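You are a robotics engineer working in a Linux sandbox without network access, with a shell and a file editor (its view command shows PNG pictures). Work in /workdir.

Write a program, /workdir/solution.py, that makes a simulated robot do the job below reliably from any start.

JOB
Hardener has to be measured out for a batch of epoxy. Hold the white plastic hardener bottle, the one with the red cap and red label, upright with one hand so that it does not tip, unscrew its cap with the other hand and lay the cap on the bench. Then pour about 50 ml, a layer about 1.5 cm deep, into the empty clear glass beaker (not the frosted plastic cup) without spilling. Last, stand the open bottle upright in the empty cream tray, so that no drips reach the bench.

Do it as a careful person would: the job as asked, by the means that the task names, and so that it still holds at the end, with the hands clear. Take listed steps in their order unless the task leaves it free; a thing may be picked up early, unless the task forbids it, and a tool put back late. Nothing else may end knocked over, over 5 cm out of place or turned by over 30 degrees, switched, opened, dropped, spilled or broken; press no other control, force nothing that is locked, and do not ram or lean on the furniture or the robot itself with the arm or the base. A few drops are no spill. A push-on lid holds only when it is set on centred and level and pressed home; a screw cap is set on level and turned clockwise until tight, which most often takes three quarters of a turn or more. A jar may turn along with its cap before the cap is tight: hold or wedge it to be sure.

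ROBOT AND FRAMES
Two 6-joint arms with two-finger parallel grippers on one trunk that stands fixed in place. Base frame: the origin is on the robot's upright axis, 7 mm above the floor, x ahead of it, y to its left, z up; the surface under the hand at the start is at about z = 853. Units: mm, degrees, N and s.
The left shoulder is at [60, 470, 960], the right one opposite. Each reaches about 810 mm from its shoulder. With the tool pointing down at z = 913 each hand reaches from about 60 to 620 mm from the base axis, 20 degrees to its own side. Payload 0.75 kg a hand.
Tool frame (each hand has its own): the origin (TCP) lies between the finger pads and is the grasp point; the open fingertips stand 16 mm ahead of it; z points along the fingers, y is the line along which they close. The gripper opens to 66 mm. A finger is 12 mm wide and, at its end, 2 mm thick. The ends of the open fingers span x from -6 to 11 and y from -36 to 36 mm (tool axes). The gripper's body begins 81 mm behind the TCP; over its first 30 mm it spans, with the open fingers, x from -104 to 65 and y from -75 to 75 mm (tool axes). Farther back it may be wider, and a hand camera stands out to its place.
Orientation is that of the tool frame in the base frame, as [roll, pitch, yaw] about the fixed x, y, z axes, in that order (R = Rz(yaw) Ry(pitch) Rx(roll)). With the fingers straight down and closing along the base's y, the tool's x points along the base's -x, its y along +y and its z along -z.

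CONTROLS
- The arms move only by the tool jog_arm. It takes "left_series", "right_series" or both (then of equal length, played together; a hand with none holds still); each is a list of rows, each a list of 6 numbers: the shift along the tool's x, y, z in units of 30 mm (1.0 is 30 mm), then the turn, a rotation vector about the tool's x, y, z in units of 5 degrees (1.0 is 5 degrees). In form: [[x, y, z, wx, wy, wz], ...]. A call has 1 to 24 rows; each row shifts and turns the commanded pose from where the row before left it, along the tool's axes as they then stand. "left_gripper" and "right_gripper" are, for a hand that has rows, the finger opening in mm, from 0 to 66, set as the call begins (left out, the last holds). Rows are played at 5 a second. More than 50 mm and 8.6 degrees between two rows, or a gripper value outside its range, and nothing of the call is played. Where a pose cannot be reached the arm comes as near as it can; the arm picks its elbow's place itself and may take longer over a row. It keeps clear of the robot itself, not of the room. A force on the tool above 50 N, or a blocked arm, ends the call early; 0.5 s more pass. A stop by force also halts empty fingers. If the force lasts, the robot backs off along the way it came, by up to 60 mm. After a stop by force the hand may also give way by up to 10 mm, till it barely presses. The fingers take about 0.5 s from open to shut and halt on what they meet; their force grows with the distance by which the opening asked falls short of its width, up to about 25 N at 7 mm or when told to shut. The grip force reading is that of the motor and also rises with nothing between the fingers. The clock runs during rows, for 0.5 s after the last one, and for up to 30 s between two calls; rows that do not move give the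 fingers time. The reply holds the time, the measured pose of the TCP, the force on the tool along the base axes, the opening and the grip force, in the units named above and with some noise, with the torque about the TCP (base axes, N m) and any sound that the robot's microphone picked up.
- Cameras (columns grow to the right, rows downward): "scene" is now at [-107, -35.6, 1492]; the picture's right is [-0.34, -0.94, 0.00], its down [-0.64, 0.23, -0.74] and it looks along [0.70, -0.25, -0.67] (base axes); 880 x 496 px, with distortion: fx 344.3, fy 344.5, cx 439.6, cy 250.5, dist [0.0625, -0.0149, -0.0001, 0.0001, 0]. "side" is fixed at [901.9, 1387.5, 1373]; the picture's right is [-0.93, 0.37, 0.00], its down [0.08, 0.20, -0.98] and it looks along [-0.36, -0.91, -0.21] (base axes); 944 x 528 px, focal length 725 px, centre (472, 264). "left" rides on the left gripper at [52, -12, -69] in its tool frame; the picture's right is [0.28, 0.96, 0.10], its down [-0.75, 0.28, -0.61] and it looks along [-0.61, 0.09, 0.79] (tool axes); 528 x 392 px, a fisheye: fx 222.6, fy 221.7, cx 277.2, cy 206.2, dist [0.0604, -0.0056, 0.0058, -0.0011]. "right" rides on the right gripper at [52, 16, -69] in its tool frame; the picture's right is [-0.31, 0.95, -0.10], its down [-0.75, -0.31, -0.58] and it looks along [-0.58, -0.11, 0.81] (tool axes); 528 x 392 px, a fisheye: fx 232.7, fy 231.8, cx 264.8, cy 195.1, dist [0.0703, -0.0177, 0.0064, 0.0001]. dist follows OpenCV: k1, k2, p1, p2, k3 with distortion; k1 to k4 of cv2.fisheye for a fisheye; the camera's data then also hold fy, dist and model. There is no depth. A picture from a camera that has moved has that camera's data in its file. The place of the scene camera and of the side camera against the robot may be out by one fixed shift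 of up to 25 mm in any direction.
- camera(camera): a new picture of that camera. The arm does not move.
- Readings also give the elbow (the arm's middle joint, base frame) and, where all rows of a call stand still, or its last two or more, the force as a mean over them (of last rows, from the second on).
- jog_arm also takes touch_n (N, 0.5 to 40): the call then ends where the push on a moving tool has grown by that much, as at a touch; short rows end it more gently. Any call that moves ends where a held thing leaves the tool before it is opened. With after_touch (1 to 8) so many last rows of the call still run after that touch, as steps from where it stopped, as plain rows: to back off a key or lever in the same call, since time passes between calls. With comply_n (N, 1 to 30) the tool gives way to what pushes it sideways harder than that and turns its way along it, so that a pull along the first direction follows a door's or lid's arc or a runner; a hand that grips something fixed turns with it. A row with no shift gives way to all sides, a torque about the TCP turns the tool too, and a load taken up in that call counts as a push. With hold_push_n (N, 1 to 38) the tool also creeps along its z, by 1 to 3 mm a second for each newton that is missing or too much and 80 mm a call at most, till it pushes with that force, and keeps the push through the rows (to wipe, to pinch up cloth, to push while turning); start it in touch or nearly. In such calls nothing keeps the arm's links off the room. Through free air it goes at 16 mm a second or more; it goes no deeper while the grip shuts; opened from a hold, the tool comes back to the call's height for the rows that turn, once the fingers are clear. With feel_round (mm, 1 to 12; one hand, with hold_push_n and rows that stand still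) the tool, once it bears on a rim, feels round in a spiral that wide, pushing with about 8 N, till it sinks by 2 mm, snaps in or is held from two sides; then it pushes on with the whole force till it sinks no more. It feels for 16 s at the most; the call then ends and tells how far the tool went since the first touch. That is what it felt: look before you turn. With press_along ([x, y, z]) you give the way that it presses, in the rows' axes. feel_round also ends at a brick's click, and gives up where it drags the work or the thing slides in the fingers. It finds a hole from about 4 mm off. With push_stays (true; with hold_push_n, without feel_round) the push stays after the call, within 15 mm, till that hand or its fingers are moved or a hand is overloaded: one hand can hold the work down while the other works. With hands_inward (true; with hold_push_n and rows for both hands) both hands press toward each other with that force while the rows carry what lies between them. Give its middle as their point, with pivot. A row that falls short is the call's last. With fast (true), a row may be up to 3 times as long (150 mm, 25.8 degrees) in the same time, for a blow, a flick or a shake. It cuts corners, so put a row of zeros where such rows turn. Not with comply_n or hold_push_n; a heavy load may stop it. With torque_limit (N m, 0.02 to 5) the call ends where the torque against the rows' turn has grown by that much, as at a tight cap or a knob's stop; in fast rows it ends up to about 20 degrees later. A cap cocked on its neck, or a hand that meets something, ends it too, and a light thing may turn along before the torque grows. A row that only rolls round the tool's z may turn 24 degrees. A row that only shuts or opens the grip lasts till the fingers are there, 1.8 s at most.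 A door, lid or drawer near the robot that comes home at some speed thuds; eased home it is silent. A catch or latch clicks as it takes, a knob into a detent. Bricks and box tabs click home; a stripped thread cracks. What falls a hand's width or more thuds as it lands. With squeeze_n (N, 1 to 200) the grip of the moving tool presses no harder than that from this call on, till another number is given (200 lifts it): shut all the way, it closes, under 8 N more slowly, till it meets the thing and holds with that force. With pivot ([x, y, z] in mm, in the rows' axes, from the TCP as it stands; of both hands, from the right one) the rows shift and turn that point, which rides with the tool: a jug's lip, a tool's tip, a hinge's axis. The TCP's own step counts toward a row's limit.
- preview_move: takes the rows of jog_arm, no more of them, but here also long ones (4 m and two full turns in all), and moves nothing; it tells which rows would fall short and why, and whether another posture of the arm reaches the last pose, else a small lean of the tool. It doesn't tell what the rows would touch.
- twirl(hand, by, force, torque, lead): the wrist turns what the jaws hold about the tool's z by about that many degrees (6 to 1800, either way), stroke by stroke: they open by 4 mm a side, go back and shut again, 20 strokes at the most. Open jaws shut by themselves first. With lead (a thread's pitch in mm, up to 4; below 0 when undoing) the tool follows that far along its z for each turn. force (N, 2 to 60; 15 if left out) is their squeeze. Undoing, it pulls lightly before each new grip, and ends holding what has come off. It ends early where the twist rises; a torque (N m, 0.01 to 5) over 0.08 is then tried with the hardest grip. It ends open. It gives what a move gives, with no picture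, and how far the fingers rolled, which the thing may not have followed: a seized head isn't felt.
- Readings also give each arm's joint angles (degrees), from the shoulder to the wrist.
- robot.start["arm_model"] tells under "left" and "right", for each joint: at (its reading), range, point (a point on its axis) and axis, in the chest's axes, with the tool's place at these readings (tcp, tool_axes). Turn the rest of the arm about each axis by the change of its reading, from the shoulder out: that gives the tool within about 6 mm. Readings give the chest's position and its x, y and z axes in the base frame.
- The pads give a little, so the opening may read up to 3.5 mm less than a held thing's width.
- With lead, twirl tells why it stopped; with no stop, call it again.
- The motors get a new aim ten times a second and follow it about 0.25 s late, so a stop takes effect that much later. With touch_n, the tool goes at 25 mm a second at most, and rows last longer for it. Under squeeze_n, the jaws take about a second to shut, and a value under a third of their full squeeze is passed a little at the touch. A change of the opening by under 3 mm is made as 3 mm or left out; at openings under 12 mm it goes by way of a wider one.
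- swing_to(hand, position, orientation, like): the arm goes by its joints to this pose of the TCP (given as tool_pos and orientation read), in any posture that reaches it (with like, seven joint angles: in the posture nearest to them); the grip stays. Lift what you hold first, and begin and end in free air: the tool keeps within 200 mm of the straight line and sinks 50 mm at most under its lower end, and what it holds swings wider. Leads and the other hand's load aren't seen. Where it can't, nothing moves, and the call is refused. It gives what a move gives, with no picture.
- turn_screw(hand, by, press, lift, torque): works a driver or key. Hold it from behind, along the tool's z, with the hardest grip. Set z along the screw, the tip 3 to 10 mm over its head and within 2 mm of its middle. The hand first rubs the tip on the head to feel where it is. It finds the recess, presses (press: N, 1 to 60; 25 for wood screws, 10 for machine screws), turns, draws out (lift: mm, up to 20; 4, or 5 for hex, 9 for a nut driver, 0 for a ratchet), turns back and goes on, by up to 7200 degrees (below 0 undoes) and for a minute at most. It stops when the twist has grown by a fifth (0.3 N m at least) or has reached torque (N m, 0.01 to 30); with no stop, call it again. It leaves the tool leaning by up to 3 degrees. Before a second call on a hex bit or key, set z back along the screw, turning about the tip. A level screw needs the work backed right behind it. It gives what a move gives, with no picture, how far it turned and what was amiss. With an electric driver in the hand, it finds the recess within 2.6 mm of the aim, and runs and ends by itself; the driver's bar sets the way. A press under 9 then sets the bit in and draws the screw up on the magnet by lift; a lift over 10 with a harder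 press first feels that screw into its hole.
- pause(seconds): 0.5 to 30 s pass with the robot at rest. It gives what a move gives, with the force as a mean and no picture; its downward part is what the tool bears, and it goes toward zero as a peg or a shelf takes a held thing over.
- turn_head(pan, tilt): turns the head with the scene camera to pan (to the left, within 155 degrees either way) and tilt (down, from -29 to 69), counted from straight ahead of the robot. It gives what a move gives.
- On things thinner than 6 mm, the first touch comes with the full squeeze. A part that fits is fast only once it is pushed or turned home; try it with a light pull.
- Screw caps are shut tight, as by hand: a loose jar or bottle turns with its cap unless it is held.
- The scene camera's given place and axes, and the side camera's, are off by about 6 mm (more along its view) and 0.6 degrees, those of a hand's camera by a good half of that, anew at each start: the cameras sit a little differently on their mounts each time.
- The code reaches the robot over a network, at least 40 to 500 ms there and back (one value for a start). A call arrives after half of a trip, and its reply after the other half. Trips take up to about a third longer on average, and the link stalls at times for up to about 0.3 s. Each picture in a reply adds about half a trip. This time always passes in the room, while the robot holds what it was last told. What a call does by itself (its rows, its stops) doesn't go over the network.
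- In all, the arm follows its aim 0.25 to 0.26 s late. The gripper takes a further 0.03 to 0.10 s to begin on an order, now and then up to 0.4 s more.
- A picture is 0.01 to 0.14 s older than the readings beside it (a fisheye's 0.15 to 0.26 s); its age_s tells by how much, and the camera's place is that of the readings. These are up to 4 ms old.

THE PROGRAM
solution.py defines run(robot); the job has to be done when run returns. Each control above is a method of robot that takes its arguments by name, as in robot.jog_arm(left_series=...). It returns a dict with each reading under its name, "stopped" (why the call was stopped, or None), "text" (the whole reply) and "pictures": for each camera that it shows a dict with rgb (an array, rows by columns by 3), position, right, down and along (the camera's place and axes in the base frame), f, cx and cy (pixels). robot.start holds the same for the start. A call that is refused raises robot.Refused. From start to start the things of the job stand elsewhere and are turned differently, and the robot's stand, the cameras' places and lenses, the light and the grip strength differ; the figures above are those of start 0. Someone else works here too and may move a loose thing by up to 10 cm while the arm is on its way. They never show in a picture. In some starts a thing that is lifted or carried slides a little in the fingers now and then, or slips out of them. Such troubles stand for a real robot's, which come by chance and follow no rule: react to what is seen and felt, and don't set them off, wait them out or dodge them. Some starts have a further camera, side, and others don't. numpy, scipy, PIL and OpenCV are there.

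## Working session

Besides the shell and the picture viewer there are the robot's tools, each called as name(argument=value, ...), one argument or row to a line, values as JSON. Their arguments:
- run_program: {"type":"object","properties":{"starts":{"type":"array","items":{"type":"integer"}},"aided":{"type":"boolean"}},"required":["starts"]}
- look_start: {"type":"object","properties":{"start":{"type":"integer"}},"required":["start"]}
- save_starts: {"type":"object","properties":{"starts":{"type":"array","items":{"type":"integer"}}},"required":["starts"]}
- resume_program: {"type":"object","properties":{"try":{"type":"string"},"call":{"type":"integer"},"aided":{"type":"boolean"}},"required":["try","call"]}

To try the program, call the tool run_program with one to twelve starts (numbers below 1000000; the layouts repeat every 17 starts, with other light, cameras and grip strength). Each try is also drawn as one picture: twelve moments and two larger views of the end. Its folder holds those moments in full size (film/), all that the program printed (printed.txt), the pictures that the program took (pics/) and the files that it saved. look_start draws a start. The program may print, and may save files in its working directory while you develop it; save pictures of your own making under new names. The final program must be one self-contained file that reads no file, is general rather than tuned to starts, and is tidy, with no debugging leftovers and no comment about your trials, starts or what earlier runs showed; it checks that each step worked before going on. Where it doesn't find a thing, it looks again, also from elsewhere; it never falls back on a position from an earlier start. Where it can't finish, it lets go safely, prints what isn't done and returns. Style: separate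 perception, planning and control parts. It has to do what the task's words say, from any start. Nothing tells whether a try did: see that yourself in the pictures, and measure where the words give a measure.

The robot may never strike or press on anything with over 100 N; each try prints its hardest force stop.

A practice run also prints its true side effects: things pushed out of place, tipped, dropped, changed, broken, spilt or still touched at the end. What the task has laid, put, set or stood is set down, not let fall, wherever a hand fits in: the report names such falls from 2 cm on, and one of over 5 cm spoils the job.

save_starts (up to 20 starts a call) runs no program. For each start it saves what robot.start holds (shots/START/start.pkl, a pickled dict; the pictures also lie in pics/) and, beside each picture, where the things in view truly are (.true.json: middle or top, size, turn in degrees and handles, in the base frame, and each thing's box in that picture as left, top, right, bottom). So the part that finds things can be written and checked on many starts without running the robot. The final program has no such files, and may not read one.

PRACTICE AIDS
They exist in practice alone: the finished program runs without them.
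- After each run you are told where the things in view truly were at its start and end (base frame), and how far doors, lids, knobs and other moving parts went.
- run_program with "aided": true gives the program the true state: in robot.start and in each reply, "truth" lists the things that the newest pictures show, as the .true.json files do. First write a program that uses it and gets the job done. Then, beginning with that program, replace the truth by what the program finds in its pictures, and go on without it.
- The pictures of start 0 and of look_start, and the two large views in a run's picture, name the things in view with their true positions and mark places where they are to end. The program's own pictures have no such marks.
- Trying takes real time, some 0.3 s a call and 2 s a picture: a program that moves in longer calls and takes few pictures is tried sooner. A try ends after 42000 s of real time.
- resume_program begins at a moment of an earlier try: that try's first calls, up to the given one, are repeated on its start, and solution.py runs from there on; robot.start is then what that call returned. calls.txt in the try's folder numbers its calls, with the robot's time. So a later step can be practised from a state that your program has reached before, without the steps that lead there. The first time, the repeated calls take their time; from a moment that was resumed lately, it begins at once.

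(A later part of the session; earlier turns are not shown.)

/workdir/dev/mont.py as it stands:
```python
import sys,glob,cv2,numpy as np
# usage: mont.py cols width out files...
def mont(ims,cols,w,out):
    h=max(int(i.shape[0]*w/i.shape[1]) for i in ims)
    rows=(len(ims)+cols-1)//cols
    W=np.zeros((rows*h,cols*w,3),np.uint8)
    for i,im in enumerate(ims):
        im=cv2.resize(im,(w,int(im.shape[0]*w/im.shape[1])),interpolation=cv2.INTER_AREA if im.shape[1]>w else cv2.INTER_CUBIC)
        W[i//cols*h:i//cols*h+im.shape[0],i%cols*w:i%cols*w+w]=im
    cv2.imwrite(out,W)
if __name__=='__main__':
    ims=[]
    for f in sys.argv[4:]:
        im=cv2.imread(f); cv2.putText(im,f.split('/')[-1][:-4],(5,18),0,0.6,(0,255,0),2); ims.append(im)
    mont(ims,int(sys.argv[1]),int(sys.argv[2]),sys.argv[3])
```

run_program(
  starts=[99,100,101,102,103,104,105,106,107,108,109,110],
)

```text
start 99: the program ran to its end; ended at 342 s after 265 calls; force stops 0; side effects: none; picture: runs/020_start99/film.png
truly, at the start (base frame, mm): hardener bottle middle [395.0, -133.0, 932.0], turned 100.0 degrees; resin bench top [575.0, 445.0, 858.0], turned -85.0 degrees; lab beaker middle [490.0, 80.0, 906.0], turned 72.0 degrees; finished tray middle [573.0, 228.0, 868.0], turned 141.0 degrees; hardener bottle cap middle [395.0, -133.0, 1002.0], turned 100.0 degrees; fresh carbon cartridge middle [580.0, -264.0, 923.0], turned -100.0 degrees; sponge middle [581.0, -16.0, 873.0]; airbrush cup middle [608.0, 48.0, 873.0], turned -55.0 degrees
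truly, at the end (base frame, mm): hardener bottle middle [572.0, 229.0, 936.0], turned 67.0 degrees; resin bench top [575.0, 445.0, 858.0], turned -85.0 degrees; lab beaker middle [490.0, 80.0, 906.0], turned 72.0 degrees; finished tray middle [573.0, 228.0, 868.0], turned 141.0 degrees; hardener bottle cap middle [413.0, -273.0, 866.0], turned -98.0 degrees; mushroom print middle [535.0, 396.0, 882.0], turned -70.0 degrees; serpent print middle [563.0, 464.0, 888.0], turned -85.0 degrees; fresh carbon cartridge middle [580.0, -264.0, 923.0], turned -100.0 degrees; print drawer middle [425.0, 477.0, 723.0], slid to 0.0 (shut 0.0, open 330.0); robot print middle [575.0, 565.0, 886.0], turned -55.0 degrees
truly, parts that move: glove drawer slides from 0 (shut) to 330 (open) mm: 0 at the start, 0 to 0 on the way, 0 at the end; fume filter speed dial turns from 0 (shut) to 120 (open) degrees: 0 at the start, 0 to 0 on the way, 0 at the end; fume filter door turns from 0 (shut) to 110 (open) degrees: 0 at the start, 0 to 0 on the way, 0 at the end; ultrasonic cleaner start key slides from 0 (shut) to 3 (open) mm: -0 at the start, -0 to -0 on the way, -0 at the end; ultrasonic cleaner power switch turns from -12 (shut) to 12 (open) degrees: -12 at the start, -12 to -12 on the way, -12 at the end; ultrasonic cleaner lid turns from 0 (shut) to 100 (open) degrees: -0 at the start, -0 to -0 on the way, -0 at the end; curing box power switch turns from -12 (shut) to 12 (open) degrees: -12 at the start, -12 to -12 on the way, -12 at the end; curing box door turns from 0 (shut) to 110 (open) degrees: 0 at the start, 0 to 0 on the way, 0 at the end
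Done. The hardener stands 14.5 mm deep.

start 100: the program ran to its end; ended at 565 s after 410 calls; force stops 0; side effects: none; picture: runs/020_start100/film.png
truly, at the start (base frame, mm): hardener bottle middle [418.0, -82.0, 928.0], turned -156.0 degrees; resin bench top [601.0, 325.0, 854.0], turned -95.0 degrees; lab beaker middle [355.0, 156.0, 901.0], turned 2.0 degrees; finished tray middle [619.0, 106.0, 864.0], turned -52.0 degrees; hardener bottle cap middle [418.0, -82.0, 997.0], turned -156.0 degrees; sponge middle [526.0, -130.0, 868.0]; airbrush cup middle [563.0, -28.0, 868.0], turned -136.0 degrees; brass nozzle block middle [566.0, -84.0, 868.0], turned -77.0 degrees; measuring cup middle [552.0, -233.0, 891.0], turned -95.0 degrees; mushroom print middle [520.0, 277.0, 878.0], turned -51.0 degrees
truly, at the end (base frame, mm): hardener bottle middle [601.0, 131.0, 932.0], turned -174.0 degrees; resin bench top [601.0, 325.0, 854.0], turned -95.0 degrees; lab beaker middle [355.0, 156.0, 901.0], turned 2.0 degrees; finished tray middle [619.0, 106.0, 864.0], turned -52.0 degrees; hardener bottle cap middle [402.0, -259.0, 862.0], turned 7.0 degrees; fresh carbon cartridge middle [550.0, -373.0, 919.0], turned -95.0 degrees; mushroom print middle [520.0, 277.0, 878.0], turned -51.0 degrees; measuring cup middle [552.0, -233.0, 891.0], turned -95.0 degrees; robot print middle [621.0, 444.0, 882.0], turned -65.0 degrees
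truly, parts that move: glove drawer slides from 0 (shut) to 330 (open) mm: 0 at the start, 0 to 0 on the way, 0 at the end; fume filter door turns from 0 (shut) to 110 (open) degrees: 0 at the start, 0 to 0 on the way, 0 at the end; ultrasonic cleaner start key slides from 0 (shut) to 3 (open) mm: -0 at the start, -0 to -0 on the way, -0 at the end; fume filter speed dial turns from 0 (shut) to 120 (open) degrees: 0 at the start, 0 to 0 on the way, 0 at the end; ultrasonic cleaner power switch turns from -12 (shut) to 12 (open) degrees: -12 at the start, -12 to -12 on the way, -12 at the end; ultrasonic cleaner lid turns from 0 (shut) to 100 (open) degrees: -0 at the start, -0 to -0 on the way, -0 at the end; print drawer slides from 0 (shut) to 330 (open) mm: 0 at the start, 0 to 0 on the way, 0 at the end; curing box power switch turns from -12 (shut) to 12 (open) degrees: -12 at the start, -12 to -12 on the way, -12 at the end
Setback: something on the bench has been moved
Setback: something on the bench has been moved
Setback: something on the bench has been moved
Setback: something on the bench has been moved
Setback: something on the bench has been moved
Setback: something on the bench has been moved
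Setback: something on the bench has been moved
Setback: something on the bench has been moved
Setback: something on the bench has been moved
Setback: something on the bench has been moved
Setback: something on the bench has been moved
Done. The hardener stands 15.0 mm deep.

start 101: the program ran to its end; ended at 305 s after 267 calls; force stops 0; side effects: none; picture: runs/020_start101/film.png
truly, at the start (base frame, mm): hardener bottle middle [353.0, -129.0, 926.0], turned -89.0 degrees; resin bench top [564.0, 378.0, 852.0], turned -91.0 degrees; lab beaker middle [300.0, 208.0, 899.0], turned -35.0 degrees; finished tray middle [587.0, 156.0, 862.0], turned -62.0 degrees; hardener bottle cap middle [353.0, -129.0, 996.0], turned -8.0 degrees; sponge middle [523.0, -82.0, 866.0]; measuring cup middle [556.0, -182.0, 889.0], turned -91.0 degrees; airbrush cup middle [550.0, -12.0, 866.0], turned -130.0 degrees; brass nozzle block middle [588.0, -53.0, 866.0], turned -91.0 degrees; fresh carbon cartridge middle [565.0, -322.0, 917.0], turned -91.0 degrees
truly, at the end (base frame, mm): hardener bottle middle [590.0, 161.0, 930.0], turned -20.0 degrees; resin bench top [564.0, 378.0, 852.0], turned -91.0 degrees; lab beaker middle [300.0, 208.0, 899.0], turned -35.0 degrees; finished tray middle [588.0, 156.0, 862.0], turned -62.0 degrees; hardener bottle cap middle [393.0, -268.0, 860.0], turned 150.0 degrees; serpent print middle [508.0, 396.0, 881.0], turned -126.0 degrees; fresh carbon cartridge middle [565.0, -322.0, 917.0], turned -91.0 degrees; robot print middle [576.0, 497.0, 879.0], turned -61.0 degrees; mushroom print middle [589.0, 327.0, 875.0], turned 12.0 degrees
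truly, parts that move: print drawer slides from 0 (shut) to 330 (open) mm: 0 at the start, 0 to 0 on the way, 0 at the end; glove drawer slides from 0 (shut) to 330 (open) mm: 0 at the start, 0 to 0 on the way, 0 at the end; ultrasonic cleaner start key slides from 0 (shut) to 3 (open) mm: -0 at the start, -0 to -0 on the way, -0 at the end; fume filter speed dial turns from 0 (shut) to 120 (open) degrees: 0 at the start, 0 to 0 on the way, 0 at the end; fume filter door turns from 0 (shut) to 110 (open) degrees: 0 at the start, 0 to 0 on the way, 0 at the end; ultrasonic cleaner power switch turns from -12 (shut) to 12 (open) degrees: -12 at the start, -12 to -12 on the way, -12 at the end; curing box power switch turns from -12 (shut) to 12 (open) degrees: -12 at the start, -12 to -12 on the way, -12 at the end; curing box door turns from 0 (shut) to 110 (open) degrees: 0 at the start, 0 to 0 on the way, 0 at the end
Done. The hardener stands 14.5 mm deep.

start 102: the program ran to its end; ended at 404 s after 300 calls; force stops 0; side effects: none; picture: runs/020_start102/film.png
truly, at the start (base frame, mm): hardener bottle middle [365.0, -132.0, 927.0], turned 24.0 degrees; resin bench top [524.0, 284.0, 853.0], turned -90.0 degrees; lab beaker middle [365.0, 122.0, 900.0], turned -163.0 degrees; finished tray middle [544.0, 81.0, 863.0], turned 58.0 degrees; hardener bottle cap middle [365.0, -132.0, 996.0], turned 24.0 degrees; sponge middle [489.0, -176.0, 867.0]; measuring cup middle [524.0, -276.0, 890.0], turned -90.0 degrees; mushroom print middle [479.0, 203.0, 876.0], turned -1.0 degrees; brass nozzle block middle [554.0, -146.0, 867.0], turned -90.0 degrees; serpent print middle [466.0, 294.0, 882.0], turned -51.0 degrees; fresh carbon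 cartridge middle [534.0, -416.0, 918.0], turned -90.0 degrees; airbrush cup middle [587.0, -87.0, 867.0], turned -91.0 degrees; curing box door middle [667.0, 226.0, 1037.0], turned to 0.0 degrees (shut 0.0, open 110.0); glove drawer middle [378.0, -211.0, 717.0], slid to 0.0 (shut 0.0, open 330.0)
truly, at the end (base frame, mm): hardener bottle middle [545.0, 81.0, 931.0], turned -10.0 degrees; resin bench top [524.0, 284.0, 853.0], turned -90.0 degrees; lab beaker middle [418.0, 130.0, 900.0], turned -164.0 degrees; finished tray middle [544.0, 81.0, 863.0], turned 58.0 degrees; hardener bottle cap middle [368.0, -292.0, 861.0], turned -176.0 degrees; serpent print middle [466.0, 294.0, 882.0], turned -51.0 degrees; fresh carbon cartridge middle [534.0, -416.0, 918.0], turned -90.0 degrees; robot print middle [534.0, 404.0, 880.0], turned -60.0 degrees; measuring cup middle [524.0, -276.0, 890.0], turned -90.0 degrees; owl print middle [534.0, 484.0, 883.0], turned -90.0 degrees; mushroom print middle [479.0, 203.0, 876.0], turned -1.0 degrees; sponge middle [489.0, -176.0, 867.0]; tower print middle [529.0, 616.0, 885.0], turned -10.0 degrees; print drawer middle [378.0, 329.0, 717.0], slid to 0.0 (shut 0.0, open 330.0)
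truly, parts that move: curing box door turns from 0 (shut) to 110 (open) degrees: 0 at the start, 0 to 0 on the way, 0 at the end; glove drawer slides from 0 (shut) to 330 (open) mm: 0 at the start, 0 to 0 on the way, 0 at the end; print drawer slides from 0 (shut) to 330 (open) mm: 0 at the start, 0 to 0 on the way, 0 at the end; ultrasonic cleaner start key slides from 0 (shut) to 3 (open) mm: -0 at the start, -0 to -0 on the way, -0 at the end; ultrasonic cleaner power switch turns from -12 (shut) to 12 (open) degrees: -12 at the start, -12 to -12 on the way, -12 at the end; curing box power switch turns from -12 (shut) to 12 (open) degrees: -12 at the start, -12 to -12 on the way, -12 at the end; fume filter speed dial turns from 0 (shut) to 120 (open) degrees: 0 at the start, 0 to 0 on the way, 0 at the end; fume filter door turns from 0 (shut) to 110 (open) degrees: 0 at the start, 0 to 0 on the way, 0 at the end
Setback: something on the bench has been moved
Done. The hardener stands 13.5 mm deep.

start 103: the program ran to its end; ended at 448 s after 286 calls; force stops 0; side effects: none; picture: runs/020_start103/film.png
truly, at the start (base frame, mm): hardener bottle middle [438.0, -144.0, 930.0], turned -87.0 degrees; resin bench top [562.0, 442.0, 856.0], turned -91.0 degrees; lab beaker middle [392.0, 157.0, 904.0], turned 54.0 degrees; finished tray middle [590.0, 205.0, 866.0], turned -114.0 degrees; hardener bottle cap middle [438.0, -144.0, 1000.0], turned -87.0 degrees; measuring cup middle [534.0, -138.0, 894.0], turned -147.0 degrees; sponge middle [522.0, -18.0, 871.0]; fresh carbon cartridge middle [564.0, -258.0, 921.0], turned -91.0 degrees
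truly, at the end (base frame, mm): hardener bottle middle [593.0, 207.0, 934.0], turned -49.0 degrees; resin bench top [562.0, 442.0, 856.0], turned -91.0 degrees; lab beaker middle [392.0, 157.0, 904.0], turned 54.0 degrees; finished tray middle [590.0, 205.0, 866.0], turned -114.0 degrees; hardener bottle cap middle [395.0, -301.0, 864.0], turned 68.0 degrees; mushroom print middle [519.0, 369.0, 880.0], turned -44.0 degrees; serpent print middle [552.0, 462.0, 886.0], turned -91.0 degrees; fresh carbon cartridge middle [564.0, -258.0, 921.0], turned -91.0 degrees; robot print middle [573.0, 561.0, 884.0], turned -61.0 degrees; print drawer middle [416.0, 488.0, 721.0], slid to 0.0 (shut 0.0, open 330.0); measuring cup middle [534.0, -138.0, 894.0], turned -147.0 degrees
truly, parts that move: fume filter door turns from 0 (shut) to 110 (open) degrees: 0 at the start, 0 to 0 on the way, 0 at the end; glove drawer slides from 0 (shut) to 330 (open) mm: 0 at the start, 0 to 0 on the way, 0 at the end; fume filter speed dial turns from 0 (shut) to 120 (open) degrees: 0 at the start, 0 to 0 on the way, 0 at the end; ultrasonic cleaner start key slides from 0 (shut) to 3 (open) mm: -0 at the start, -0 to -0 on the way, -0 at the end; ultrasonic cleaner power switch turns from -12 (shut) to 12 (open) degrees: -12 at the start, -12 to -12 on the way, -12 at the end; ultrasonic cleaner lid turns from 0 (shut) to 100 (open) degrees: -0 at the start, -0 to -0 on the way, -0 at the end; curing box power switch turns from -12 (shut) to 12 (open) degrees: -12 at the start, -12 to -12 on the way, -12 at the end; curing box start key slides from 0 (shut) to 3 (open) mm: -0 at the start, -0 to -0 on the way, -0 at the end
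Done. The hardener stands 14.0 mm deep.

start 104: the program ran to its end; ended at 384 s after 325 calls; force stops 0; side effects: none; picture: runs/020_start104/film.png
truly, at the start (base frame, mm): hardener bottle middle [451.0, -203.0, 926.0], turned -164.0 degrees; resin bench top [535.0, 417.0, 852.0], turned -87.0 degrees; lab beaker middle [447.0, 41.0, 899.0], turned -115.0 degrees; finished tray middle [610.0, 219.0, 862.0], turned 103.0 degrees; hardener bottle cap middle [451.0, -203.0, 995.0], turned -164.0 degrees; fresh carbon cartridge middle [539.0, -260.0, 917.0], turned -72.0 degrees; sponge middle [520.0, -44.0, 866.0]; measuring cup middle [599.0, -189.0, 890.0], turned -112.0 degrees; airbrush cup middle [601.0, 64.0, 866.0], turned -80.0 degrees; brass nozzle block middle [589.0, -30.0, 866.0], turned -99.0 degrees
truly, at the end (base frame, mm): hardener bottle middle [616.0, 224.0, 930.0], turned -91.0 degrees; resin bench top [535.0, 417.0, 852.0], turned -87.0 degrees; lab beaker middle [447.0, 41.0, 899.0], turned -115.0 degrees; finished tray middle [610.0, 219.0, 862.0], turned 103.0 degrees; hardener bottle cap middle [417.0, -302.0, 860.0], turned 4.0 degrees; serpent print middle [524.0, 437.0, 881.0], turned -87.0 degrees; mushroom print middle [553.0, 364.0, 876.0], turned -70.0 degrees; fresh carbon cartridge middle [539.0, -260.0, 917.0], turned -72.0 degrees; robot print middle [540.0, 537.0, 880.0], turned -57.0 degrees; print drawer middle [387.0, 456.0, 716.0], slid to 0.0 (shut 0.0, open 330.0); owl print middle [536.0, 617.0, 882.0], turned -87.0 degrees; curing box door middle [680.0, 365.0, 1036.0], turned to 0.0 degrees (shut 0.0, open 110.0)
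truly, parts that move: print drawer slides from 0 (shut) to 330 (open) mm: 0 at the start, 0 to 0 on the way, 0 at the end; curing box door turns from 0 (shut) to 110 (open) degrees: 0 at the start, 0 to 0 on the way, 0 at the end; fume filter door turns from 0 (shut) to 110 (open) degrees: 0 at the start, 0 to 0 on the way, 0 at the end; glove drawer slides from 0 (shut) to 330 (open) mm: 0 at the start, 0 to 0 on the way, 0 at the end; fume filter speed dial turns from 0 (shut) to 120 (open) degrees: 0 at the start, 0 to 0 on the way, 0 at the end; ultrasonic cleaner start key slides from 0 (shut) to 3 (open) mm: -0 at the start, -0 to -0 on the way, -0 at the end; ultrasonic cleaner power switch turns from -12 (shut) to 12 (open) degrees: -12 at the start, -12 to -12 on the way, -12 at the end; ultrasonic cleaner lid turns from 0 (shut) to 100 (open) degrees: -0 at the start, -0 to -0 on the way, -0 at the end
Done. The hardener stands 15.5 mm deep.

start 105: the program ran to its end; ended at 360 s after 293 calls; force stops 0; side effects: none; picture: runs/020_start105/film.png
truly, at the start (base frame, mm): hardener bottle middle [413.0, -43.0, 944.0], turned 101.0 degrees; resin bench top [532.0, 417.0, 870.0], turned -89.0 degrees; lab beaker middle [310.0, 155.0, 917.0], turned -30.0 degrees; finished tray middle [486.0, 191.0, 880.0], turned -59.0 degrees; hardener bottle cap middle [413.0, -43.0, 1014.0], turned 147.0 degrees; sponge middle [502.0, -43.0, 884.0]; measuring cup middle [537.0, -143.0, 908.0], turned -89.0 degrees; brass nozzle block middle [532.0, 21.0, 884.0], turned -111.0 degrees; fresh carbon cartridge middle [549.0, -283.0, 935.0], turned -89.0 degrees; serpent print middle [470.0, 436.0, 899.0], turned -61.0 degrees; mushroom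 print middle [571.0, 326.0, 894.0], turned 19.0 degrees; curing box door middle [675.0, 361.0, 1054.0], turned to 0.0 degrees (shut 0.0, open 110.0); airbrush cup middle [620.0, 60.0, 884.0], turned -135.0 degrees
truly, at the end (base frame, mm): hardener bottle middle [469.0, 217.0, 948.0], turned 95.0 degrees; resin bench top [532.0, 417.0, 870.0], turned -89.0 degrees; lab beaker middle [310.0, 155.0, 917.0], turned -30.0 degrees; finished tray middle [486.0, 191.0, 880.0], turned -59.0 degrees; hardener bottle cap middle [374.0, -260.0, 878.0], turned -51.0 degrees; serpent print middle [470.0, 436.0, 899.0], turned -61.0 degrees; fresh carbon cartridge middle [549.0, -283.0, 935.0], turned -89.0 degrees; robot print middle [541.0, 537.0, 898.0], turned -59.0 degrees; mushroom print middle [571.0, 326.0, 894.0], turned 19.0 degrees; print drawer middle [385.0, 461.0, 735.0], slid to 0.0 (shut 0.0, open 330.0); owl print middle [540.0, 617.0, 900.0], turned -89.0 degrees; curing box door middle [675.0, 361.0, 1054.0], turned to 0.0 degrees (shut 0.0, open 110.0); measuring cup middle [537.0, -143.0, 908.0], turned -89.0 degrees
truly, parts that move: curing box door turns from 0 (shut) to 110 (open) degrees: 0 at the start, 0 to 0 on the way, 0 at the end; print drawer slides from 0 (shut) to 330 (open) mm: 0 at the start, 0 to 0 on the way, 0 at the end; glove drawer slides from 0 (shut) to 330 (open) mm: 0 at the start, 0 to 0 on the way, 0 at the end; fume filter door turns from 0 (shut) to 110 (open) degrees: 0 at the start, 0 to 0 on the way, 0 at the end; fume filter speed dial turns from 0 (shut) to 120 (open) degrees: 0 at the start, 0 to 0 on the way, 0 at the end; ultrasonic cleaner start key slides from 0 (shut) to 3 (open) mm: -0 at the start, -0 to -0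 on the way, -0 at the end; ultrasonic cleaner power switch turns from -12 (shut) to 12 (open) degrees: -12 at the start, -12 to -12 on the way, -12 at the end; ultrasonic cleaner lid turns from 0 (shut) to 100 (open) degrees: -0 at the start, -0 to -0 on the way, -0 at the end
Done. The hardener stands 13.8 mm deep.

start 106: the program ran to its end; ended at 326 s after 251 calls; force stops 0; side effects: none; picture: runs/020_start106/film.png
truly, at the start (base frame, mm): hardener bottle middle [392.0, -156.0, 932.0], turned -50.0 degrees; resin bench top [562.0, 376.0, 858.0], turned -92.0 degrees; lab beaker middle [426.0, 84.0, 906.0], turned -149.0 degrees; finished tray middle [606.0, 149.0, 868.0], turned -80.0 degrees; hardener bottle cap middle [392.0, -156.0, 1002.0], turned -50.0 degrees; fresh carbon cartridge middle [542.0, -323.0, 923.0], turned -92.0 degrees; sponge middle [507.0, -82.0, 872.0]; measuring cup middle [583.0, -216.0, 896.0], turned -42.0 degrees; mushroom print middle [561.0, 292.0, 882.0], turned -49.0 degrees
truly, at the end (base frame, mm): hardener bottle middle [612.0, 155.0, 936.0], turned -9.0 degrees; resin bench top [562.0, 376.0, 858.0], turned -92.0 degrees; lab beaker middle [426.0, 84.0, 906.0], turned -149.0 degrees; finished tray middle [606.0, 149.0, 868.0], turned -80.0 degrees; hardener bottle cap middle [372.0, -316.0, 866.0], turned 111.0 degrees; fresh carbon cartridge middle [542.0, -323.0, 923.0], turned -92.0 degrees; serpent print middle [552.0, 397.0, 887.0], turned -92.0 degrees; mushroom print middle [561.0, 292.0, 882.0], turned -49.0 degrees; robot print middle [577.0, 496.0, 886.0], turned -62.0 degrees; print drawer middle [417.0, 427.0, 723.0], slid to 0.0 (shut 0.0, open 330.0); measuring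 cup middle [583.0, -216.0, 896.0], turned -42.0 degrees; owl print middle [580.0, 576.0, 888.0], turned -92.0 degrees
truly, parts that move: print drawer slides from 0 (shut) to 330 (open) mm: 0 at the start, 0 to 0 on the way, 0 at the end; glove drawer slides from 0 (shut) to 330 (open) mm: 0 at the start, 0 to 0 on the way, 0 at the end; fume filter door turns from 0 (shut) to 110 (open) degrees: 0 at the start, 0 to 0 on the way, 0 at the end; ultrasonic cleaner start key slides from 0 (shut) to 3 (open) mm: -0 at the start, -0 to -0 on the way, -0 at the end; fume filter speed dial turns from 0 (shut) to 120 (open) degrees: 0 at the start, 0 to 0 on the way, 0 at the end; ultrasonic cleaner power switch turns from -12 (shut) to 12 (open) degrees: -12 at the start, -12 to -12 on the way, -12 at the end; ultrasonic cleaner lid turns from 0 (shut) to 100 (open) degrees: -0 at the start, -0 to -0 on the way, -0 at the end; curing box power switch turns from -12 (shut) to 12 (open) degrees: -12 at the start, -12 to -12 on the way, -12 at the end
Done. The hardener stands 14.5 mm deep.

start 107: the program ran to its end; ended at 358 s after 293 calls; force stops 0; side effects: none; picture: runs/020_start107/film.png
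truly, at the start (base frame, mm): hardener bottle middle [479.0, -168.0, 926.0], turned 171.0 degrees; resin bench top [565.0, 399.0, 852.0], turned -85.0 degrees; lab beaker middle [482.0, 65.0, 899.0], turned -53.0 degrees; finished tray middle [640.0, 161.0, 862.0], turned 172.0 degrees; hardener bottle cap middle [479.0, -168.0, 996.0], turned -117.0 degrees; fresh carbon cartridge middle [591.0, -309.0, 917.0], turned -108.0 degrees; sponge middle [566.0, -62.0, 866.0]; airbrush cup middle [598.0, 61.0, 866.0], turned -32.0 degrees; measuring cup middle [643.0, -135.0, 889.0], turned -119.0 degrees; brass nozzle block middle [618.0, 2.0, 866.0], turned -143.0 degrees
truly, at the end (base frame, mm): hardener bottle middle [610.0, 167.0, 930.0], turned -158.0 degrees; resin bench top [565.0, 399.0, 852.0], turned -85.0 degrees; lab beaker middle [482.0, 65.0, 899.0], turned -53.0 degrees; finished tray middle [640.0, 161.0, 862.0], turned 172.0 degrees; hardener bottle cap middle [402.0, -323.0, 860.0], turned 43.0 degrees; serpent print middle [553.0, 418.0, 881.0], turned -85.0 degrees; fresh carbon cartridge middle [591.0, -309.0, 917.0], turned -108.0 degrees; robot print middle [566.0, 519.0, 880.0], turned -55.0 degrees
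truly, parts that move: print drawer slides from 0 (shut) to 330 (open) mm: 0 at the start, 0 to 0 on the way, 0 at the end; fume filter door turns from 0 (shut) to 110 (open) degrees: 0 at the start, 0 to 0 on the way, 0 at the end; glove drawer slides from 0 (shut) to 330 (open) mm: 0 at the start, 0 to 0 on the way, 0 at the end; fume filter speed dial turns from 0 (shut) to 120 (open) degrees: 0 at the start, 0 to 0 on the way, 0 at the end; ultrasonic cleaner start key slides from 0 (shut) to 3 (open) mm: -0 at the start, -0 to -0 on the way, -0 at the end; ultrasonic cleaner power switch turns from -12 (shut) to 12 (open) degrees: -12 at the start, -12 to -12 on the way, -12 at the end; ultrasonic cleaner lid turns from 0 (shut) to 100 (open) degrees: -0 at the start, -0 to -0 on the way, -0 at the end; curing box power switch turns from -12 (shut) to 12 (open) degrees: -12 at the start, -12 to -12 on the way, -12 at the end
Done. The hardener stands 14.2 mm deep.

start 108: the program ran to its end; ended at 352 s after 349 calls; force stops 0; side effects: none; picture: runs/020_start108/film.png
truly, at the start (base frame, mm): hardener bottle middle [501.0, -118.0, 931.0], turned 148.0 degrees; resin bench top [697.0, 419.0, 857.0], turned -97.0 degrees; lab beaker middle [488.0, 124.0, 905.0], turned 136.0 degrees; finished tray middle [671.0, 157.0, 867.0], turned 162.0 degrees; hardener bottle cap middle [501.0, -118.0, 1001.0], turned -160.0 degrees
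truly, at the end (base frame, mm): hardener bottle middle [639.0, 168.0, 935.0], turned 176.0 degrees; resin bench top [697.0, 419.0, 857.0], turned -97.0 degrees; lab beaker middle [488.0, 124.0, 905.0], turned 136.0 degrees; finished tray middle [671.0, 157.0, 867.0], turned 162.0 degrees; hardener bottle cap middle [342.0, -255.0, 865.0], turned 21.0 degrees
truly, parts that move: fume filter door turns from 0 (shut) to 110 (open) degrees: 0 at the start, 0 to 0 on the way, 0 at the end; glove drawer slides from 0 (shut) to 330 (open) mm: 0 at the start, 0 to 0 on the way, 0 at the end; fume filter speed dial turns from 0 (shut) to 120 (open) degrees: 0 at the start, 0 to 0 on the way, 0 at the end; ultrasonic cleaner start key slides from 0 (shut) to 3 (open) mm: -0 at the start, -0 to -0 on the way, -0 at the end; ultrasonic cleaner power switch turns from -12 (shut) to 12 (open) degrees: -12 at the start, -12 to -12 on the way, -12 at the end; ultrasonic cleaner lid turns from 0 (shut) to 100 (open) degrees: -0 at the start, -0 to -0 on the way, -0 at the end; curing box power switch turns from -12 (shut) to 12 (open) degrees: -12 at the start, -12 to -12 on the way, -12 at the end; curing box door turns from 0 (shut) to 110 (open) degrees: 0 at the start, 0 to 0 on the way, 0 at the end
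Done. The hardener stands 14.2 mm deep.

start 109: the program ran to its end; ended at 348 s after 301 calls; force stops 0; side effects: none; picture: runs/020_start109/film.png
truly, at the start (base frame, mm): hardener bottle middle [390.0, -102.0, 928.0], turned -154.0 degrees; resin bench top [552.0, 542.0, 854.0], turned -88.0 degrees; lab beaker middle [379.0, 163.0, 901.0], turned -62.0 degrees; finished tray middle [452.0, 309.0, 864.0], turned 99.0 degrees; hardener bottle cap middle [390.0, -102.0, 998.0], turned -81.0 degrees; sponge middle [535.0, 81.0, 868.0]; fresh carbon cartridge middle [602.0, -209.0, 919.0], turned -58.0 degrees; measuring cup middle [607.0, -10.0, 891.0], turned -113.0 degrees; airbrush cup middle [634.0, 228.0, 868.0], turned -93.0 degrees
truly, at the end (base frame, mm): hardener bottle middle [451.0, 342.0, 932.0], turned -171.0 degrees; resin bench top [552.0, 542.0, 854.0], turned -88.0 degrees; lab beaker middle [337.0, 245.0, 901.0], turned -61.0 degrees; finished tray middle [452.0, 309.0, 864.0], turned 99.0 degrees; hardener bottle cap middle [306.0, -222.0, 862.0], turned 45.0 degrees; mushroom print middle [566.0, 456.0, 877.0], turned -30.0 degrees; serpent print middle [542.0, 562.0, 883.0], turned -88.0 degrees
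truly, parts that move: glove drawer slides from 0 (shut) to 330 (open) mm: 0 at the start, 0 to 0 on the way, 0 at the end; fume filter door turns from 0 (shut) to 110 (open) degrees: 0 at the start, 0 to 0 on the way, 0 at the end; fume filter speed dial turns from 0 (shut) to 120 (open) degrees: 0 at the start, 0 to 0 on the way, 0 at the end; ultrasonic cleaner start key slides from 0 (shut) to 3 (open) mm: -0 at the start, -0 to -0 on the way, -0 at the end; ultrasonic cleaner power switch turns from -12 (shut) to 12 (open) degrees: -12 at the start, -12 to -12 on the way, -12 at the end; ultrasonic cleaner lid turns from 0 (shut) to 100 (open) degrees: -0 at the start, -0 to -0 on the way, -0 at the end; curing box power switch turns from -12 (shut) to 12 (open) degrees: -12 at the start, -12 to -12 on the way, -12 at the end; curing box door turns from 0 (shut) to 110 (open) degrees: 0 at the start, 0 to 0 on the way, 0 at the end
Setback: something on the bench has been moved
Done. The hardener stands 14.2 mm deep.

start 110: the program ran to its end; ended at 421 s after 299 calls; force stops 0; side effects: none; picture: runs/020_start110/film.png
truly, at the start (base frame, mm): hardener bottle middle [295.0, -196.0, 930.0], turned -178.0 degrees; resin bench top [574.0, 351.0, 856.0], turned -93.0 degrees; lab beaker middle [398.0, 120.0, 903.0], turned 0.0 degrees; finished tray middle [583.0, 107.0, 866.0], turned -41.0 degrees; hardener bottle cap middle [295.0, -196.0, 999.0], turned -178.0 degrees; measuring cup middle [540.0, -208.0, 893.0], turned -93.0 degrees; fresh carbon cartridge middle [542.0, -348.0, 921.0], turned -93.0 degrees; sponge middle [512.0, -106.0, 870.0]; serpent print middle [529.0, 333.0, 885.0], turned -67.0 degrees; robot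 print middle [591.0, 470.0, 884.0], turned -63.0 degrees; owl print middle [596.0, 550.0, 886.0], turned -93.0 degrees; brass nozzle block middle [595.0, -99.0, 870.0], turned -52.0 degrees; mushroom print middle [587.0, 275.0, 879.0], turned -39.0 degrees
truly, at the end (base frame, mm): hardener bottle middle [586.0, 109.0, 934.0], turned -168.0 degrees; resin bench top [574.0, 351.0, 856.0], turned -93.0 degrees; lab beaker middle [398.0, 120.0, 903.0], turned 0.0 degrees; finished tray middle [583.0, 107.0, 866.0], turned -41.0 degrees; hardener bottle cap middle [253.0, -336.0, 864.0], turned -17.0 degrees; fresh carbon cartridge middle [542.0, -348.0, 921.0], turned -93.0 degrees; serpent print middle [529.0, 333.0, 885.0], turned -67.0 degrees; measuring cup middle [540.0, -208.0, 893.0], turned -93.0 degrees; robot print middle [591.0, 470.0, 884.0], turned -63.0 degrees; mushroom print middle [587.0, 275.0, 879.0], turned -39.0 degrees; print drawer middle [431.0, 405.0, 720.0], slid to 0.0 (shut 0.0, open 330.0)
truly, parts that move: print drawer slides from 0 (shut) to 330 (open) mm: 0 at the start, 0 to 0 on the way, 0 at the end; glove drawer slides from 0 (shut) to 330 (open) mm: 0 at the start, 0 to 0 on the way, 0 at the end; fume filter speed dial turns from 0 (shut) to 120 (open) degrees: 0 at the start, 0 to 0 on the way, 0 at the end; fume filter door turns from 0 (shut) to 110 (open) degrees: 0 at the start, 0 to 0 on the way, 0 at the end; ultrasonic cleaner start key slides from 0 (shut) to 3 (open) mm: -0 at the start, -0 to -0 on the way, -0 at the end; ultrasonic cleaner power switch turns from -12 (shut) to 12 (open) degrees: -12 at the start, -12 to -12 on the way, -12 at the end; ultrasonic cleaner lid turns from 0 (shut) to 100 (open)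 degrees: -0 at the start, -0 to -0 on the way, -0 at the end; curing box power switch turns from -12 (shut) to 12 (open) degrees: -12 at the start, -12 to -12 on the way, -12 at the end
Setback: the bottle has slipped out
Done. The hardener stands 14.0 mm deep.
```

```bash
cd /workdir/dev; cat rp2.py trk.py; ls ../runs/020_start100 ; ls ../runs/020_start100/pics | wc -l; grep -n "turn_head" ../runs/020_start100/calls.txt | cut -c1-120; sed -n 1,5p ../runs/020_start100/calls.txt | cut -c1-300; cat crop.py
```

```text
"""Replay a run with the code it ran with; save each doubtful track (view, thing) for offline study."""
import sys,pickle,os,types,cv2,glob,numpy as np,copy
os.makedirs('/tmp/trk',exist_ok=True)
for run in sys.argv[1:]:
    d=f'/workdir/runs/{run}'
    log=pickle.load(open(d+'/log.pkl','rb')); src=open(d+'/solution.py').read()
    os.makedirs(d+'/replay',exist_ok=True); os.chdir(d+'/replay')
    S=types.ModuleType('S'); sys.modules['S']=S; exec(compile(src,'S','exec'),S.__dict__)
    def un(r): return dict(r,pictures={c:dict(p,rgb=cv2.imdecode(p['rgb'],1)) for c,p in r.get('pictures',{}).items()})
    class R:
        start=un(log[0][2]); i=0
        class Refused(Exception): pass
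        def __getattr__(s,n):
            def f(**k):
                if log[s.i+1][0]!=n and n=='swing_to': raise R.Refused('x')
                s.i+=1; assert log[s.i][0]==n and k.get('camera')==log[s.i][1].get('camera'),(s.i,n,log[s.i][0]); return un(log[s.i][2])
            return f
    S.Rec.pack=lambda s,r:None
    rb=R(); t0=S.Bench.track; out=[]
    def track(self,view,thing):
        if log[rb.i][1].get('camera')=='scene':
            out.append(dict(i=rb.i,name=thing.name,pose=(thing.pose.place,thing.pose.axes),usual=thing.usual_support,hidden=np.packbits(view.hidden),height=self.height,capped=getattr(thing.shape,'keywords',{}).get('capped',True)))
        return t0(self,view,thing)
    S.Bench.track=track
    try: S.run(rb)
    except Exception as e: print(run,'ended',repr(e))
    pickle.dump(out,open(f'/tmp/trk/{run}.pkl','wb'))
import glob,re,sys,numpy as np,collections
cnt=collections.Counter()
for d in sorted(glob.glob('/workdir/runs/'+sys.argv[1])):
    try: L=open(d+'/dev.txt').read().split('\n')
    except: continue
    pos={}
    for i,l in enumerate(L):
        m=re.match(r'\s*search (\w+) (.*)',l)
        if m and 'doubt' not in L[i-1]:
            c=[x for x in eval(m[2]) if x[2]]
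            if c: pos[m[1]]=np.array(max(c)[1][:2])
        m=re.match(r'(left|set down) (\w+) \[(.*?)\]',l)
        if m: pos[m[2]]=np.array(m[3].split(),float)[:2]
        m=re.match(r'\s*track (bottle|beaker|tray|cap) ([\d.]+) \[(.*?)\] sight ([\d.]+) (\w+)',l)
        if m:
            cnt[m[1],'all']+=1
            mv=np.array(m[3].split(),float)[:2]
            if 'search' in L[i-1]:
                cnt[m[1],'doubt']+=1
                c=[(x[0],(np.array(x[1][:2])-pos[m[1]]).round().tolist()) for x in eval(L[i-1].split(m[1],1)[1]) if x[2] and m[1] in pos and np.linalg.norm(np.array(x[1][:2])-pos[m[1]])>16]
                if c or (m[5]=='True' and np.linalg.norm(mv)>4): print(d[-11:],i,re.sub(' +',' ',L[i-2]),c[:2],'->',m[2],mv,m[5])
            elif np.linalg.norm(mv)>3.5: print(d[-11:],i,'direct',l)
            if m[5]=='True' and np.linalg.norm(mv)>2.5 and m[1] in pos: pos[m[1]]=pos[m[1]]+mv
print(cnt)
calls.txt
film
film.png
pics
printed.txt
solution.py
374
5:5 7.5 s turn_head
51:51 78.4 s turn_head
60:60 93.3 s turn_head
69:69 108.1 s turn_head
78:78 122.9 s turn_head
87:87 138.0 s turn_head
96:96 152.9 s turn_head
105:105 168.1 s turn_head
114:114 183.8 s turn_head
123:123 198.9 s turn_head
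132:132 214.1 s turn_head
141:141 228.9 s turn_head
1 0.2 s camera
2 3.0 s swing_to
3 3.2 s camera
4 6.2 s swing_to
5 7.5 s turn_head
import sys,cv2
from mont import mont
# usage: crop.py run x0 y0 w h cols names...
run=sys.argv[1]; x,y,w,h,c=map(int,sys.argv[2:7]); ims=[]
for n in sys.argv[7:]:
    im=cv2.imread(f'/workdir/runs/{run}/pics/{n if "_" in n else n+"_scene"}.png')[y:y+h,x:x+w].copy(); cv2.putText(im,n,(3,12),0,0.45,(0,255,0),1); ims.append(im)
mont(ims,c,1500//c,'/tmp/a.png')
```

```bash
cd /workdir/dev; sed -n '36,62p;138,160p' ../runs/020_start100/calls.txt | cut -c1-100 | tr '\n' ';'; echo; ls ../runs/020_start100/pics | grep png | sed -n '18,45p;66,90p' | tr '\n' ' '
```

```text
36 53.7 s jog_arm;37 54.8 s jog_arm;38 56.0 s jog_arm;39 57.1 s jog_arm;40 58.3 s jog_arm;41 60.0 s jog_arm;42 63.2 s jog_arm;43 64.8 s swing_to;44 65.1 s camera;45 67.7 s swing_to;46 67.9 s camera;47 71.0 s swing_to;48 71.2 s camera;49 74.0 s jog_arm;50 77.2 s swing_to;51 78.4 s turn_head;52 78.6 s camera;53 80.0 s camera;54 82.6 s swing_to;55 82.9 s camera;56 85.8 s swing_to;57 86.0 s camera;58 88.9 s jog_arm;59 92.0 s swing_to;60 93.3 s turn_head;61 93.5 s camera;62 94.8 s camera;138 221.7 s camera;139 224.5 s jog_arm;140 227.7 s swing_to;141 228.9 s turn_head;142 229.2 s camera;143 230.6 s camera;144 233.2 s swing_to;145 233.4 s camera;146 236.3 s swing_to;147 236.5 s camera;148 241.8 s jog_arm;149 242.1 s camera;150 242.9 s camera;151 244.8 s jog_arm;152 246.0 s jog_arm;153 247.2 s jog_arm;154 248.3 s jog_arm;155 248.5 s camera;156 249.2 s camera;157 251.2 s jog_arm;158 252.4 s jog_arm;159 252.6 s camera;160 254.3 s jog_arm;
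028_scene.png 030_right.png 031_scene.png 033_right.png 034_scene.png 051_scene.png 053_left.png 056_scene.png 061_scene.png 062_scene.png 064_left.png 067_scene.png 072_scene.png 073_scene.png 075_left.png 078_scene.png 083_scene.png 084_scene.png 086_left.png 088_scene.png 093_scene.png 094_scene.png 096_left.png 098_scene.png 103_scene.png 104_scene.png 106_left.png 108_scene.png 157_scene.png 158_scene.png 160_left.png 162_scene.png 164_left.png 165_scene.png 170_left.png 171_scene.png 174_left.png 179_left.png 187_left.png 189_scene.png 190_right.png 192_right.png 194_right.png 199_right.png 228_left.png 231_right.png 232_scene.png 234_right.png 235_scene.png 237_right.png 238_scene.png 255_scene.png 256_scene.png 
```

```bash
cd /workdir/dev; ./py crop.py 020_start100 270 100 300 220 2 056 061 067 162
```

```text
(no output)
```

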